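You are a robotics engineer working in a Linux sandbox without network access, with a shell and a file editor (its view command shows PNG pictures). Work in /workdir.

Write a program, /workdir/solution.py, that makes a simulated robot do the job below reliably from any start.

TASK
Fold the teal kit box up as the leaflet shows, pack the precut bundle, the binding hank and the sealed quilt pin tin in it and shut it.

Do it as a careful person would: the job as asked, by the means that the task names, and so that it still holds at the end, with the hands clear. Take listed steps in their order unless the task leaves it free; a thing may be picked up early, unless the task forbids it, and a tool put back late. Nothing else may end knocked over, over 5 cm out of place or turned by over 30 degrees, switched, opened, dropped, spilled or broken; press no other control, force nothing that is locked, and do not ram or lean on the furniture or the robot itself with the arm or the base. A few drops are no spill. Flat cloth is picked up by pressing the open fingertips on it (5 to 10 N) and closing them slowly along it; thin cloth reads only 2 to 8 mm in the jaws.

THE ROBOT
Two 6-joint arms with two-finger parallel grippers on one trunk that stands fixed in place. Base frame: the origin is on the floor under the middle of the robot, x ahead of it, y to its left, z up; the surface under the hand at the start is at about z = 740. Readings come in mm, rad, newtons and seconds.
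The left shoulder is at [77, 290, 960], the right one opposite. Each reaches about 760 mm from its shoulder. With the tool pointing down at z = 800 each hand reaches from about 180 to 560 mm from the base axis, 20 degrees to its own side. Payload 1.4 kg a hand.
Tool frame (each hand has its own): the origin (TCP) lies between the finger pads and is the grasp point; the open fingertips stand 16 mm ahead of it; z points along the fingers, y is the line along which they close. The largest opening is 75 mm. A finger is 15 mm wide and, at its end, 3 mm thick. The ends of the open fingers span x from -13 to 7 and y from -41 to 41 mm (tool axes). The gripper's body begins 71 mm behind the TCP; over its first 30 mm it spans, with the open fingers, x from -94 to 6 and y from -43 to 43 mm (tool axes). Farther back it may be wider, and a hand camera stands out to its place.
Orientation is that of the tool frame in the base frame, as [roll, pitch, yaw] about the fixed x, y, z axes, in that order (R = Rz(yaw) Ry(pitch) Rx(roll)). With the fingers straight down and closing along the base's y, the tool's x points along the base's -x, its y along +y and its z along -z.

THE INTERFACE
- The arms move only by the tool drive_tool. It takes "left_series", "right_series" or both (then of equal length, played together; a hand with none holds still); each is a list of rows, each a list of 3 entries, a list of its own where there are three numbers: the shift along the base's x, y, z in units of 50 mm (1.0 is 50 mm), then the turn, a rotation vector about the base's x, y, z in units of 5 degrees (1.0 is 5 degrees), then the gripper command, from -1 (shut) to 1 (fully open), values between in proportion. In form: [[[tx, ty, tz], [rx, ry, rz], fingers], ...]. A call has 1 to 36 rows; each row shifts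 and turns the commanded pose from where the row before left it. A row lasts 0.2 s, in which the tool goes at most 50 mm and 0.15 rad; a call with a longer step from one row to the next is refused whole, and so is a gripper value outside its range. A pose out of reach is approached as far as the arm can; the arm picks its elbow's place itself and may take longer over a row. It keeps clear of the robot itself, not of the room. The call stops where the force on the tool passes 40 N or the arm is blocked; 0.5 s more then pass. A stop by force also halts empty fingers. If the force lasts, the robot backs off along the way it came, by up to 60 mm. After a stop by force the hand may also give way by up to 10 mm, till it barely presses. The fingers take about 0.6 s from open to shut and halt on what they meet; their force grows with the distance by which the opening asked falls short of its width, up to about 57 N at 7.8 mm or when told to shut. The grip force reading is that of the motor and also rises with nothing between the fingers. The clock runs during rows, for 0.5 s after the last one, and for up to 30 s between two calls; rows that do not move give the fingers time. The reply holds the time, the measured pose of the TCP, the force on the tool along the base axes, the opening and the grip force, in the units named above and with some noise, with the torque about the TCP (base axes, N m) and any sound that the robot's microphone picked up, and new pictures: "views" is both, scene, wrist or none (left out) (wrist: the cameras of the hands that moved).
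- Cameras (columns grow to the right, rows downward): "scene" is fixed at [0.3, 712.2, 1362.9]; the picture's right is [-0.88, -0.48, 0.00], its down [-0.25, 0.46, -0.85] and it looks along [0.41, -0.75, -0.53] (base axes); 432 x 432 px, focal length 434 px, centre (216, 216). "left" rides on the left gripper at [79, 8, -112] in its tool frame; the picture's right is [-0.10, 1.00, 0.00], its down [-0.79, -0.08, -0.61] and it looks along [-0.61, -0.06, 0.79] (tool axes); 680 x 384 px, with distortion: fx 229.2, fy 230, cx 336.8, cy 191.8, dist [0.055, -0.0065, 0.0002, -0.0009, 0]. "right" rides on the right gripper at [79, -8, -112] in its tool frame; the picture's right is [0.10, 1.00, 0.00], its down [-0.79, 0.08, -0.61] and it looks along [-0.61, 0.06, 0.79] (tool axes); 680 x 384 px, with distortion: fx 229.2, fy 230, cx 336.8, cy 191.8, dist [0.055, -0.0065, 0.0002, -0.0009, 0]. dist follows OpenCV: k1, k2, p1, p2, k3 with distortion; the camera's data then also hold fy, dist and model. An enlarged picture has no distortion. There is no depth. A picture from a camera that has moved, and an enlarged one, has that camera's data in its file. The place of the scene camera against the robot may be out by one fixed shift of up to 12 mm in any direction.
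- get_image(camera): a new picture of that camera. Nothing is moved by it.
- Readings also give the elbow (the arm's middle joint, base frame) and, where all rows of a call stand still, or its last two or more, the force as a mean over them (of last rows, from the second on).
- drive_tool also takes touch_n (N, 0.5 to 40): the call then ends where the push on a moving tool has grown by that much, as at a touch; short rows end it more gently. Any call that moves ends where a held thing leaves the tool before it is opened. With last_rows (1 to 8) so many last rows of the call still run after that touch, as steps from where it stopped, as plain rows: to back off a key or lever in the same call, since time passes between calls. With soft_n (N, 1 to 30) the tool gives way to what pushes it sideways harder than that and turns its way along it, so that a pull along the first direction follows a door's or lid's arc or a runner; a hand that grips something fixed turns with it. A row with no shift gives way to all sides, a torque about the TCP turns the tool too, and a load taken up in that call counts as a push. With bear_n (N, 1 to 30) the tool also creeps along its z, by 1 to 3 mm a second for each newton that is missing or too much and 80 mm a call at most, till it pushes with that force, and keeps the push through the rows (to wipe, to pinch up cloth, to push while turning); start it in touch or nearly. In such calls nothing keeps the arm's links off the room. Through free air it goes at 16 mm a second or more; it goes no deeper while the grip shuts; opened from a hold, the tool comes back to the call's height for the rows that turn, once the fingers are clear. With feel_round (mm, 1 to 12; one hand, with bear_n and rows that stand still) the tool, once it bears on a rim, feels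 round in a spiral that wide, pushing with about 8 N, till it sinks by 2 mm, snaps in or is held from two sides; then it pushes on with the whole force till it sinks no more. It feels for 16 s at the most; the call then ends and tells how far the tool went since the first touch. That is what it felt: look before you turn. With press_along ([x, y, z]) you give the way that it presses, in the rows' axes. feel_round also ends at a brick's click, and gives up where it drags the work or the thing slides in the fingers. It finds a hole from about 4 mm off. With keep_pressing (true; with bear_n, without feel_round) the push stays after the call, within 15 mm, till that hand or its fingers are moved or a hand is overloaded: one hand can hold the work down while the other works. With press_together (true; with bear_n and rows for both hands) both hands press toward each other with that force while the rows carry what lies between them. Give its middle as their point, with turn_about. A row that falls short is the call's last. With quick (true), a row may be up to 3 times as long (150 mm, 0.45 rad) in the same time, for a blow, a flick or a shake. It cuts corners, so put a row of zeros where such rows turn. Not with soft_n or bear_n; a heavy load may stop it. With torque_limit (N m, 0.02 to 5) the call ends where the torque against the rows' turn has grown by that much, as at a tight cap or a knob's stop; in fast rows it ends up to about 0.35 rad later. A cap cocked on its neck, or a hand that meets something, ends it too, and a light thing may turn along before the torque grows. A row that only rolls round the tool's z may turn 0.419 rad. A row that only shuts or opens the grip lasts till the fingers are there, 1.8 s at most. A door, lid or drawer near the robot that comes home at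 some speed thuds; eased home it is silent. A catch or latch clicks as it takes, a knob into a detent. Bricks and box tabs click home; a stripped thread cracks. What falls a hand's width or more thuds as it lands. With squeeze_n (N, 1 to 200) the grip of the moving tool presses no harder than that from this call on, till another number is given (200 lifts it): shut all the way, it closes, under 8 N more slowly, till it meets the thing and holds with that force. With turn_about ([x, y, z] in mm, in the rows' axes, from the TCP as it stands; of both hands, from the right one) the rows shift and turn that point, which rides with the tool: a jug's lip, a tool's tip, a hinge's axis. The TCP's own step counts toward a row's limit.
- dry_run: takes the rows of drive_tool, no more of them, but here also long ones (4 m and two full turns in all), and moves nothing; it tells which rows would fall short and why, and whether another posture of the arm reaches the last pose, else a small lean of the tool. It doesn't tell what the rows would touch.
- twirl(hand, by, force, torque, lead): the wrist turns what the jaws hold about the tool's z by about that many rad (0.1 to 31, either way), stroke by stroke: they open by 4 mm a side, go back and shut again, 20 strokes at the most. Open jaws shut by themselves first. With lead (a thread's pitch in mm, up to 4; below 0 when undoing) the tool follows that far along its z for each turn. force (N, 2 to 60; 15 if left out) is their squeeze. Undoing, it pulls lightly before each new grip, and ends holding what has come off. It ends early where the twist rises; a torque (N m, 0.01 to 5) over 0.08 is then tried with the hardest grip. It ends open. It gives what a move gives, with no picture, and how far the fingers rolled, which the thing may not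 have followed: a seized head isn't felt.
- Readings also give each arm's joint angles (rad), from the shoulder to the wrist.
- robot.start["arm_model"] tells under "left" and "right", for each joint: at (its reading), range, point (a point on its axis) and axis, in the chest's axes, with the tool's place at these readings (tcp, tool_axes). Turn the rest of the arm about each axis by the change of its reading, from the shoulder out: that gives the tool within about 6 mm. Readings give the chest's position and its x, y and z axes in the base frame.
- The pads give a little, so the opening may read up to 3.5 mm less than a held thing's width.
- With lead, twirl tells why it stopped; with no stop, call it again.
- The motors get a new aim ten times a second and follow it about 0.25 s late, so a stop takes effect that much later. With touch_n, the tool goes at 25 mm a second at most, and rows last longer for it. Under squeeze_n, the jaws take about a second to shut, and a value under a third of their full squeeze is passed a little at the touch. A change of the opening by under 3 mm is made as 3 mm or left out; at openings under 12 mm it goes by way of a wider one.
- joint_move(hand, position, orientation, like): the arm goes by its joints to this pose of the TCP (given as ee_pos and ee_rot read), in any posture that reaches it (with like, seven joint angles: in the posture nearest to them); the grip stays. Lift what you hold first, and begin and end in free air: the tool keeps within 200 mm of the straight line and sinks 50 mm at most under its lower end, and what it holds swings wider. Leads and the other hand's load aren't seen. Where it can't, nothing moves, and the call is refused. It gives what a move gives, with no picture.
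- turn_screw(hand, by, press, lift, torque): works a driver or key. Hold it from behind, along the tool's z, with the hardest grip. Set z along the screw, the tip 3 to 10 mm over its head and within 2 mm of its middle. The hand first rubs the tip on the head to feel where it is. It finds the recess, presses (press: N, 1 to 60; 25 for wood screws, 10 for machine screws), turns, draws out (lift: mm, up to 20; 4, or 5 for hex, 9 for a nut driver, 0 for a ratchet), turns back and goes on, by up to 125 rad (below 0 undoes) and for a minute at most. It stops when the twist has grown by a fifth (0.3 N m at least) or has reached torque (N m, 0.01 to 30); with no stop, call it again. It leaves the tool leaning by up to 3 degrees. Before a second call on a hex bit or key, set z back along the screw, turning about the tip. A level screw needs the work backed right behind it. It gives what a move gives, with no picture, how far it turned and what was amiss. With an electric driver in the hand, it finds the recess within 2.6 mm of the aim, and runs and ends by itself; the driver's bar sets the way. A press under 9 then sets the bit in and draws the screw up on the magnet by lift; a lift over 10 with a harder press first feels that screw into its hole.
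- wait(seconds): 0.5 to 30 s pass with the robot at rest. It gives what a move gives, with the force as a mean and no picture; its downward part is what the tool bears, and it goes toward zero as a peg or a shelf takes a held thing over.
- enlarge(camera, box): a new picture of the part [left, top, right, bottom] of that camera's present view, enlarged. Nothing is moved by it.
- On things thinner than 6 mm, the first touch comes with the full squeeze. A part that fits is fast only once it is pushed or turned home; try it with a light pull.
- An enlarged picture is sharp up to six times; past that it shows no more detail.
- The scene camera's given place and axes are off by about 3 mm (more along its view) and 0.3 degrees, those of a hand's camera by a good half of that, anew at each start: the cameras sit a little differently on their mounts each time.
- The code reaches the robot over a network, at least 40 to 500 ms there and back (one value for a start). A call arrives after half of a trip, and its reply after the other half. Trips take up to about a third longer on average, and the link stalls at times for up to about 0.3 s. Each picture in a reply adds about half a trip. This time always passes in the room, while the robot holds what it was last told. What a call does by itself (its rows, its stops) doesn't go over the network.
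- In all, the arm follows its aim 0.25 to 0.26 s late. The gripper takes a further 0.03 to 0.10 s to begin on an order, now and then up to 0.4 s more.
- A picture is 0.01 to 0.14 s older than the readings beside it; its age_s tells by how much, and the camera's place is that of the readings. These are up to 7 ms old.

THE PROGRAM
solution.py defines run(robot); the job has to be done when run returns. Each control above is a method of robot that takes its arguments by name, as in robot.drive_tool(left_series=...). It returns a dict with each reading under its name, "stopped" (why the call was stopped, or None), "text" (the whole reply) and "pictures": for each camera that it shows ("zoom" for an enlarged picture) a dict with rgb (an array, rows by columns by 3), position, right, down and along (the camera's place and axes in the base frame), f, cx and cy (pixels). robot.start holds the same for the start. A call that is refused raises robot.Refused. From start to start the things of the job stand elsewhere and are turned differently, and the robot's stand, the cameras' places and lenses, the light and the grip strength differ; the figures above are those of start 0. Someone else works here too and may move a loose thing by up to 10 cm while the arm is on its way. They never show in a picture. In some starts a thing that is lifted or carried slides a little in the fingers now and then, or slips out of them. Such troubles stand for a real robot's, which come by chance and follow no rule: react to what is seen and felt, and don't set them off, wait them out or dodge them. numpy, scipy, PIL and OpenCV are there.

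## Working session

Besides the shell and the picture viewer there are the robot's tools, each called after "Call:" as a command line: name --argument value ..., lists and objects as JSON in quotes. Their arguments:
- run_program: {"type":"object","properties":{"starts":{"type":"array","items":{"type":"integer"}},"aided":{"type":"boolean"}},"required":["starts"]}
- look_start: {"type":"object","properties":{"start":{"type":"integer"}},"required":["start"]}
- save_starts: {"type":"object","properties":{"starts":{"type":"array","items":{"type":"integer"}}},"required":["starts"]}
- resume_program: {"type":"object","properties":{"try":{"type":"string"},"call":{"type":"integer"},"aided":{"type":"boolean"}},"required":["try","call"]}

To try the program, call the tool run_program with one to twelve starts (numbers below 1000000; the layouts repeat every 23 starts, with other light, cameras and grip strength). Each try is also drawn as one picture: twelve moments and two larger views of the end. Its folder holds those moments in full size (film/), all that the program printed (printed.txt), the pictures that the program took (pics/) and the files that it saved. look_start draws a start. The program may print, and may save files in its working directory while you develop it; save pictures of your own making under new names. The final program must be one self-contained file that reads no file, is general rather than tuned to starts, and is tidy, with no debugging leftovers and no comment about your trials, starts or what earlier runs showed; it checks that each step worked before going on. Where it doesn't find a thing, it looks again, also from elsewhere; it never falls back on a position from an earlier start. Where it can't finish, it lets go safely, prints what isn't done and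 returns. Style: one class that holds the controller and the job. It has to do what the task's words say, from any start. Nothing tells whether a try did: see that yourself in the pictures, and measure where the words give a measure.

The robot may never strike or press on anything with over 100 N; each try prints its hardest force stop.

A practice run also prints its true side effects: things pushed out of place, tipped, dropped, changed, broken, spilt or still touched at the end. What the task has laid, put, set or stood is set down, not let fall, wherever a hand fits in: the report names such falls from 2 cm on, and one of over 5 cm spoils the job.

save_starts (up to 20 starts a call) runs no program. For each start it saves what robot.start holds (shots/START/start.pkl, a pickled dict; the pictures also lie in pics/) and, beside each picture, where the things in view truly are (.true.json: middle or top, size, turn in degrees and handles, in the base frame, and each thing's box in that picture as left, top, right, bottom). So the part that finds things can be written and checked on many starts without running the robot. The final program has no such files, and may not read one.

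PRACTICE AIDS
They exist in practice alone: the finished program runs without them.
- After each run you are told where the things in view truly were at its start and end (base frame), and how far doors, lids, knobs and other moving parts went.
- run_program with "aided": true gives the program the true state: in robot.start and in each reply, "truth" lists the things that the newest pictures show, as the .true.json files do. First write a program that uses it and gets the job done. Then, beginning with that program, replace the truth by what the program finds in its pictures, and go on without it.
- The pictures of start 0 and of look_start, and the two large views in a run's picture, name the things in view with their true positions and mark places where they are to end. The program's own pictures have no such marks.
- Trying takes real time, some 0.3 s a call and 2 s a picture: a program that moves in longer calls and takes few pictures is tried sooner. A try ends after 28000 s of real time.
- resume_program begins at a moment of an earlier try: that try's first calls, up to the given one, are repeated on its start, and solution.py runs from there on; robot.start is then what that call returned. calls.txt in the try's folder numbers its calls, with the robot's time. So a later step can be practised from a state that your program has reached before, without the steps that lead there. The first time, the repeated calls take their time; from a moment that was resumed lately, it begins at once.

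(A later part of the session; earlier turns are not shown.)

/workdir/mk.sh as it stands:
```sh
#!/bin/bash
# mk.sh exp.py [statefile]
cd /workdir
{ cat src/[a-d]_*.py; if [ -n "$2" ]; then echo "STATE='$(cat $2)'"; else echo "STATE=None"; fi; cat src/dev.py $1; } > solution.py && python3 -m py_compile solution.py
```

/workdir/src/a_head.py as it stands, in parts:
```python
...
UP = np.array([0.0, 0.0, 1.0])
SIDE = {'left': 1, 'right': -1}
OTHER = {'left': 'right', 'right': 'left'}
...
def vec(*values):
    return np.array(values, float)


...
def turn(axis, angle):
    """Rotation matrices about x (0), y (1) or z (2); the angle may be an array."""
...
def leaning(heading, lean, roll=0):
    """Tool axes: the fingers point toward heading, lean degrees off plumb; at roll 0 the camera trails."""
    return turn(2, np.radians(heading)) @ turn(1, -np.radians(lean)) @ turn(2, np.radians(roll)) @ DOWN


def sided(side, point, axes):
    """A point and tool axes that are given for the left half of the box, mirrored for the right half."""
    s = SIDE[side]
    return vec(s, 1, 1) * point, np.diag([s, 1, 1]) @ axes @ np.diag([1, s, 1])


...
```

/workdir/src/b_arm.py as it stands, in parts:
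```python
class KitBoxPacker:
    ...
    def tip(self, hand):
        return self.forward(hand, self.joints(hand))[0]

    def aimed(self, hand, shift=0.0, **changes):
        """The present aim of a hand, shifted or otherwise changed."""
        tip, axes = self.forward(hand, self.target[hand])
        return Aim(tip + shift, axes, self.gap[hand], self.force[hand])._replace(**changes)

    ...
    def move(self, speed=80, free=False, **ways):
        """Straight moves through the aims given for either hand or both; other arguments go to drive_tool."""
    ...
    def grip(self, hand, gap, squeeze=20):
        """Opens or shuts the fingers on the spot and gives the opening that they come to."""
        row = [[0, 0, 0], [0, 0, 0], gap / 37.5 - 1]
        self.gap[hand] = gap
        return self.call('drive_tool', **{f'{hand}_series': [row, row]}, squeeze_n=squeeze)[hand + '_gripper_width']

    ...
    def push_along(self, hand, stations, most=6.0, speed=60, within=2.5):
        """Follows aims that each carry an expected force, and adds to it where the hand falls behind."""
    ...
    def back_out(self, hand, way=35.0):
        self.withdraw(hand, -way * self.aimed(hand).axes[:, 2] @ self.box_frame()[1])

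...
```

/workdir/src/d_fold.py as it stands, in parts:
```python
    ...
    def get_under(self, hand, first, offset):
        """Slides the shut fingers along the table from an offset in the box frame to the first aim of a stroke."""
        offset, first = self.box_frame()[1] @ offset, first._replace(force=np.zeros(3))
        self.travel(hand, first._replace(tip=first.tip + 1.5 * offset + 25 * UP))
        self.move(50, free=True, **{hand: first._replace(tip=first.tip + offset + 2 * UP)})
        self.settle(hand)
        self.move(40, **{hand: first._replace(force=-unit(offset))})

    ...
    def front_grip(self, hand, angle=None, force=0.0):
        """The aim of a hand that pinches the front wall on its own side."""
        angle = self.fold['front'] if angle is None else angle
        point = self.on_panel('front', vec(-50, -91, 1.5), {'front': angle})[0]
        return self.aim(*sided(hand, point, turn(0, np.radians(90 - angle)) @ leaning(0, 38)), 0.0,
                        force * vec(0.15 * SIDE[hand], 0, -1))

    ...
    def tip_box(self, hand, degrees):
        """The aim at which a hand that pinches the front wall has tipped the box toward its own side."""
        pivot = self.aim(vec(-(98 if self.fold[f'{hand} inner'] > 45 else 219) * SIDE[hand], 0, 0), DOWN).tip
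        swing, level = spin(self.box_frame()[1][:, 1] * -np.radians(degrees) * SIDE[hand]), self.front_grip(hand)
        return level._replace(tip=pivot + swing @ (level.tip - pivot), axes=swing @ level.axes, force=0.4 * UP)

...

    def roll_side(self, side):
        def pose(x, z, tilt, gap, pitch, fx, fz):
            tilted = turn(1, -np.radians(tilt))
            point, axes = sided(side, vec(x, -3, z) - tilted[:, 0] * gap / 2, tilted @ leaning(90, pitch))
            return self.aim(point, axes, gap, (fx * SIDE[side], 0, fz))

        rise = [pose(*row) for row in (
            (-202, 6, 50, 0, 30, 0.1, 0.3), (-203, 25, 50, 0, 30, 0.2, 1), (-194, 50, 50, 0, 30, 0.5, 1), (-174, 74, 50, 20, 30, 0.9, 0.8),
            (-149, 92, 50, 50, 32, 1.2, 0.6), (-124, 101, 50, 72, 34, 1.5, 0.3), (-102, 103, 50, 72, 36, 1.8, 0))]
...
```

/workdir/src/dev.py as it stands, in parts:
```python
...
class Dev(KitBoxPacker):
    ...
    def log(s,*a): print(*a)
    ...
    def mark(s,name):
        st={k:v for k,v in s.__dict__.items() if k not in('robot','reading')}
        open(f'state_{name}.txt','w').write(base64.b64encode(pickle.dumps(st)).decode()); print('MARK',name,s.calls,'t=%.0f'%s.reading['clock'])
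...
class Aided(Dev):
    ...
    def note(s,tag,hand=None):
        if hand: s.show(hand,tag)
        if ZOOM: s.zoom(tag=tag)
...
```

View /workdir/tmp/a.png

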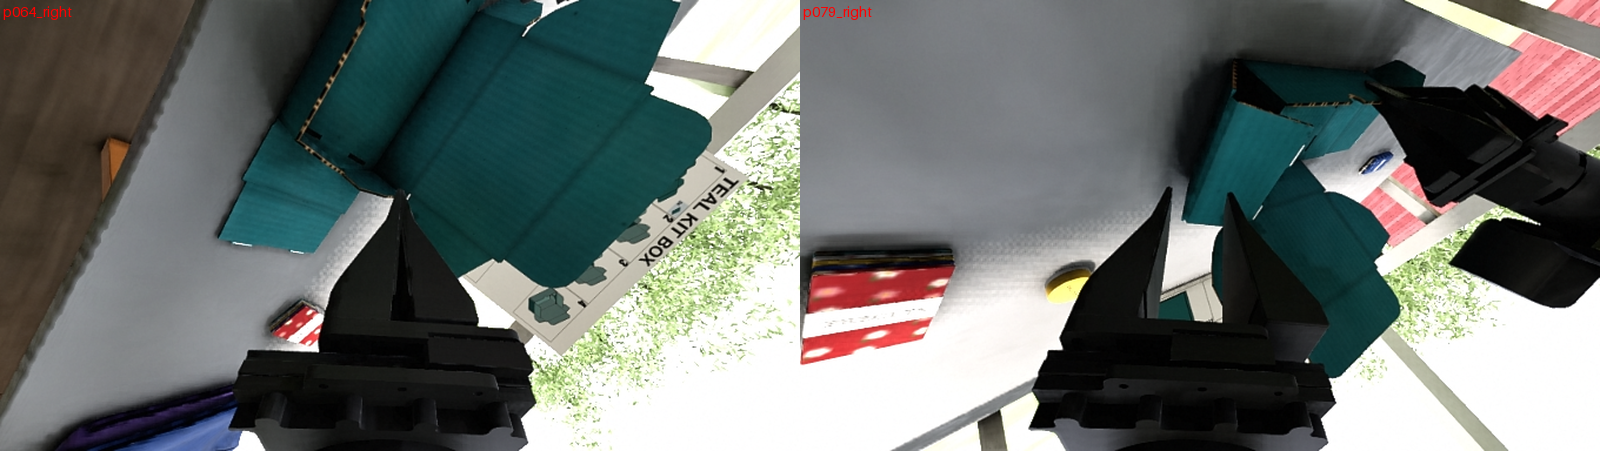

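```bash
cd /workdir
python3 - <<'E'
s=open('src/d_fold.py').read()
a=s.index('    def roll_side(self, side):')
s=s[:a]+'''    def rolling(self, side, rows):
        """Aims for rolling a side wall; a row has the leading fingertip's place, the tool's tilt, the gap and the force."""
        way = []
        for x, z, tilt, gap, pitch, fx, fz in rows:
            tilted = turn(1, -np.radians(tilt))
            point, axes = sided(side, vec(x, 3, z) - tilted[:, 0] * gap / 2, tilted @ leaning(90, pitch))
            way.append(self.aim(point, axes, gap, (fx * SIDE[side], 0, fz)))
        return way

    def raise_side(self, side):
        holder, way = OTHER[side], self.rolling(side, (
            (-202, 6, 50, 0, 30, 0.1, 0.3), (-203, 25, 50, 0, 30, 0.2, 1), (-194, 50, 50, 0, 30, 0.5, 1), (-174, 74, 50, 20, 30, 0.9, 0.8),
            (-149, 92, 50, 50, 32, 1.2, 0.6), (-124, 101, 50, 72, 34, 1.5, 0.3), (-102, 103, 50, 72, 36, 1.8, 0)))
        self.move(40, **{holder: self.tip_box(holder, 7)})
        self.get_under(side, way[0], (-30 * SIDE[side], 0, 0))
        self.move(40, **{holder: [self.front_grip(holder), self.front_grip(holder, 72, 15)]})
        self.note('down', side)
        self.push_along(side, way[1:], most=2, within=4)
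        self.move(40, **{holder: self.front_grip(holder, 90, 15)})
        self.note('up', side)
        self.mark('up')

    def roll_side(self, side):
        self.push_along(side, self.rolling(side, (
            (-89, 104, 50, 72, 40, 2.5, -0.5), (-77, 101, 50, 72, 40, 2.5, -1.2), (-66, 94, 50, 72, 40, 2.5, -2.5),
            (-55, 79, 42, 63, 40, 1.5, -3), (-50, 62, 30, 59, 40, 1, -3.5))), most=3, within=4)
        for aim in self.rolling(side, (
                (-53, 44, 18, 51, 40, 1, -3.5), (-63, 31, 7, 38, 40, 1, -2.5), (-75, 27, 2, 26, 40, 0.7, -1.5), (-84, 26, 0, 17, 40, 0.3, -1))):
            with suppress(Setback):
                self.move(40, **{side: aim})
        self.log('width', self.grip(side, 0.0, 10))
        self.note('pinch', side)
        self.mark('pinch')
        for force in (8, 14, 20, 26):
            with suppress(Setback):
                self.move(40, **{side: self.aimed(side, -3 * UP, force=-force * UP)})
            self.note('press', side)
        self.move(40, **{side: self.aimed(side, self.tip(side) - self.aimed(side).tip, force=np.zeros(3))})
        self.grip(side, 40.0)
        self.note('open', side)
        self.back_out(side, 55)
'''
open('src/d_fold.py','w').write(s)
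E
cat > src/e1.py <<'E'
def run(robot):
    global TRACE; TRACE=False
    d=Aided(robot)
    d.roll_side('right'); d.note('end'); d.mark('d')
E
./mk.sh src/e1.py runs/052_start19/state_up.txt && python3 dry.py
```

```text
width 74.9
mark pinch
mark d
dry ok
```

Call:
resume_program --try "052_start19" --call 308 --aided true

```text
start 19: the program ran to its end; ended at 563 s after 26 calls; force stops 0; side effects: kit box front is still touched; picture: runs/053_start19/film.png
truly, at the start (base frame, mm): teal kit box middle [463.0, -45.0, 741.0], turned -81.0 degrees; precut bundle middle [567.0, -341.0, 749.0], turned 65.0 degrees; teal kit box inside top [466.0, -44.0, 743.0], turned -81.0 degrees; binding hank middle [555.0, 411.0, 748.0], turned -178.0 degrees; sealed quilt pin tin middle [630.0, -224.0, 748.0], turned -167.0 degrees; teal kit box left front ear middle [357.0, 61.0, 741.0], turned to -0.0 degrees (shut 90.0, open 0.0); teal kit box left wall top middle [437.0, 113.0, 741.0], turned to 0.0 degrees (shut 90.0, open 0.0); teal kit box left inner wall middle [432.0, 144.0, 741.0], turned to 0.0 degrees (shut 90.0, open 0.0); teal kit box left outer wall middle [442.0, 81.0, 741.0], turned to -0.0 degrees (shut 90.0, open 0.0); teal kit box right front ear middle [396.0, -178.0, 741.0], turned to -0.0 degrees (shut 90.0, open 0.0); teal kit box front wall middle [376.0, -59.0, 741.0], turned to 0.0 degrees (shut 90.0, open 0.0); teal kit box left back ear middle [529.0, 88.0, 741.0], turned to 0.0 degrees (shut 90.0, open 0.0); teal kit box right outer wall middle [483.0, -171.0, 741.0], turned to -0.0 degrees (shut 90.0, open 0.0); teal kit box right wall top middle [488.0, -203.0, 741.0], turned to 0.0 degrees (shut 90.0,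 open 0.0); teal kit box right inner wall middle [493.0, -234.0, 741.0], turned to 0.0 degrees (shut 90.0, open 0.0); teal kit box back wall middle [550.0, -31.0, 741.0], turned to -0.0 degrees (shut 90.0, open 0.0)
truly, at the end (base frame, mm): teal kit box middle [449.0, 0.0, 742.0], turned -89.0 degrees; precut bundle middle [567.0, -341.0, 749.0], turned 65.0 degrees; teal kit box inside top [453.0, 0.0, 743.0], turned -89.0 degrees; binding hank middle [555.0, 411.0, 748.0], turned -178.0 degrees; sealed quilt pin tin middle [630.0, -224.0, 748.0], turned -167.0 degrees; teal kit box right wall top middle [451.0, -95.0, 801.0], turned to 71.5 degrees (shut 90.0, open 0.0); teal kit box right front ear middle [419.0, -96.0, 769.0], turned to 89.6 degrees (shut 90.0, open 0.0); teal kit box left front ear middle [380.0, 119.0, 769.0], turned to -17.7 degrees (shut 90.0, open 0.0); teal kit box right inner wall middle [451.0, -91.0, 773.0], turned to 107.4 degrees (shut 90.0, open 0.0); teal kit box front wall middle [391.0, -1.0, 770.0], turned to 91.3 degrees (shut 90.0, open 0.0); teal kit box right outer wall middle [451.0, -98.0, 771.0], turned to 89.8 degrees (shut 90.0, open 0.0); teal kit box right back ear middle [488.0, -94.0, 772.0], turned to 89.5 degrees (shut 90.0, open 0.0); teal kit box left outer wall middle [446.0, 128.0, 742.0], turned to 0.7 degrees (shut 90.0, open 0.0); teal kit box left wall top middle [446.0, 160.0, 742.0], turned to 1.1 degrees (shut 90.0, open 0.0); teal kit box right lid wing middle [530.0, -106.0, 857.0], turned to 0.1 degrees (shut 90.0, open 0.0); teal kit box back wall middle [512.0, 2.0, 770.0], turned to 83.2 degrees (shut 90.0, open 0.0)
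truly, parts that move: teal kit box left front ear turns from 90 (shut) to 0 (open) degrees: -0 at the start, -20.6 to -0 on the way, -17.7 at the end; teal kit box left wall top turns from 90 (shut) to 0 (open) degrees: 0 at the start, 0 to 1.1 on the way, 1.1 at the end; teal kit box left inner wall turns from 90 (shut) to 0 (open) degrees: 0 at the start, 0 to 0.8 on the way, 0.8 at the end; teal kit box left outer wall turns from 90 (shut) to 0 (open) degrees: -0 at the start, -0 to 3 on the way, 0.7 at the end; teal kit box right front ear turns from 90 (shut) to 0 (open) degrees: -0 at the start, -19.4 to 153.7 on the way, 89.6 at the end; teal kit box front wall turns from 90 (shut) to 0 (open) degrees: 0 at the start, 0 to 91.5 on the way, 91.3 at the end; teal kit box left back ear turns from 90 (shut) to 0 (open) degrees: 0 at the start, -37.2 to 0 on the way, -37.2 at the end; teal kit box right outer wall turns from 90 (shut) to 0 (open) degrees: -0 at the start, -0.3 to 90.4 on the way, 89.8 at the end
width 8.8
pinch r p=[94.1  0.9 23.1] err=[ 1.6 -2.1 -2.9] F=[-0.3 -0.  -1. ] w=8.8
pinch [449.   0. -89.] 0 front=91 back=83 lid=-5? lfe=-18 lbe=-37? lw=13? lo=1 lt=1 li=1? rfe=90 rbe=90 ro=90 rt=70 ri=110
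MARK pinch 321 t=552
press r p=[95.1 -0.5 22.5] err=[ 2.6 -3.5 -0.6] F=[ 0.  0. -8.] w=8.8
press [449.   0. -89.] 0 front=91 back=83 lid=-5? lfe=-18 lbe=-37? lw=13? lo=1 lt=1 li=1? rfe=90 rbe=90 ro=90 rt=70 ri=110
press r p=[97.6 -1.2 21.8] err=[ 5.1 -4.1  1.8] F=[  0.   0. -14.] w=8.8
press [449.   0. -89.] 0 front=91 back=83 lid=-5? lfe=-18 lbe=-37? lw=13? lo=1 lt=1 li=1? rfe=90 rbe=90 ro=90 rt=70 ri=110
press r p=[96.8 -0.3 21.6] err=[ 4.3 -3.3  4.6] F=[  0.   0. -20.] w=8.8
press [449.   0. -89.] 0 front=91 back=83 lid=-5? lfe=-18 lbe=-37? lw=13? lo=1 lt=1 li=1? rfe=90 rbe=90 ro=90 rt=70 ri=110
press r p=[96.6  0.1 21.5] err=[ 4.2 -2.8  7.5] F=[  0.   0. -26.] w=8.8
press [449.   0. -89.] 0 front=91 back=83 lid=-5? lfe=-18 lbe=-37? lw=13? lo=1 lt=1 li=1? rfe=90 rbe=90 ro=90 rt=72 ri=108
open r p=[93.4  2.9 22.8] err=[-3.2  2.8  1.3] F=[0. 0. 0.] w=39.9
open [449.   0. -89.] 0 front=91 back=83 lid=-5? lfe=-18 lbe=-37? lw=13? lo=1 lt=1 li=1? rfe=90 rbe=90 ro=90 rt=72 ri=107
end [449.   0. -89.] 0 front=91 back=83 lid=-5? lfe=-18 lbe=-37? lw=13? lo=1 lt=1 li=1? rfe=90 rbe=90 ro=90 rt=72 ri=107
MARK d 334 t=563
```

```bash
cd /workdir && wc -l src/*.py
```

```text
  138 src/a_head.py
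  344 src/b_arm.py
  281 src/c_see.py
  262 src/d_fold.py
   64 src/dev.py
    4 src/e1.py
   19 src/e2.py
  100 src/geo.py
  105 src/lib0.py
  145 src/lib1.py
   35 src/model0.py
   41 src/opt.py
 1538 total
```

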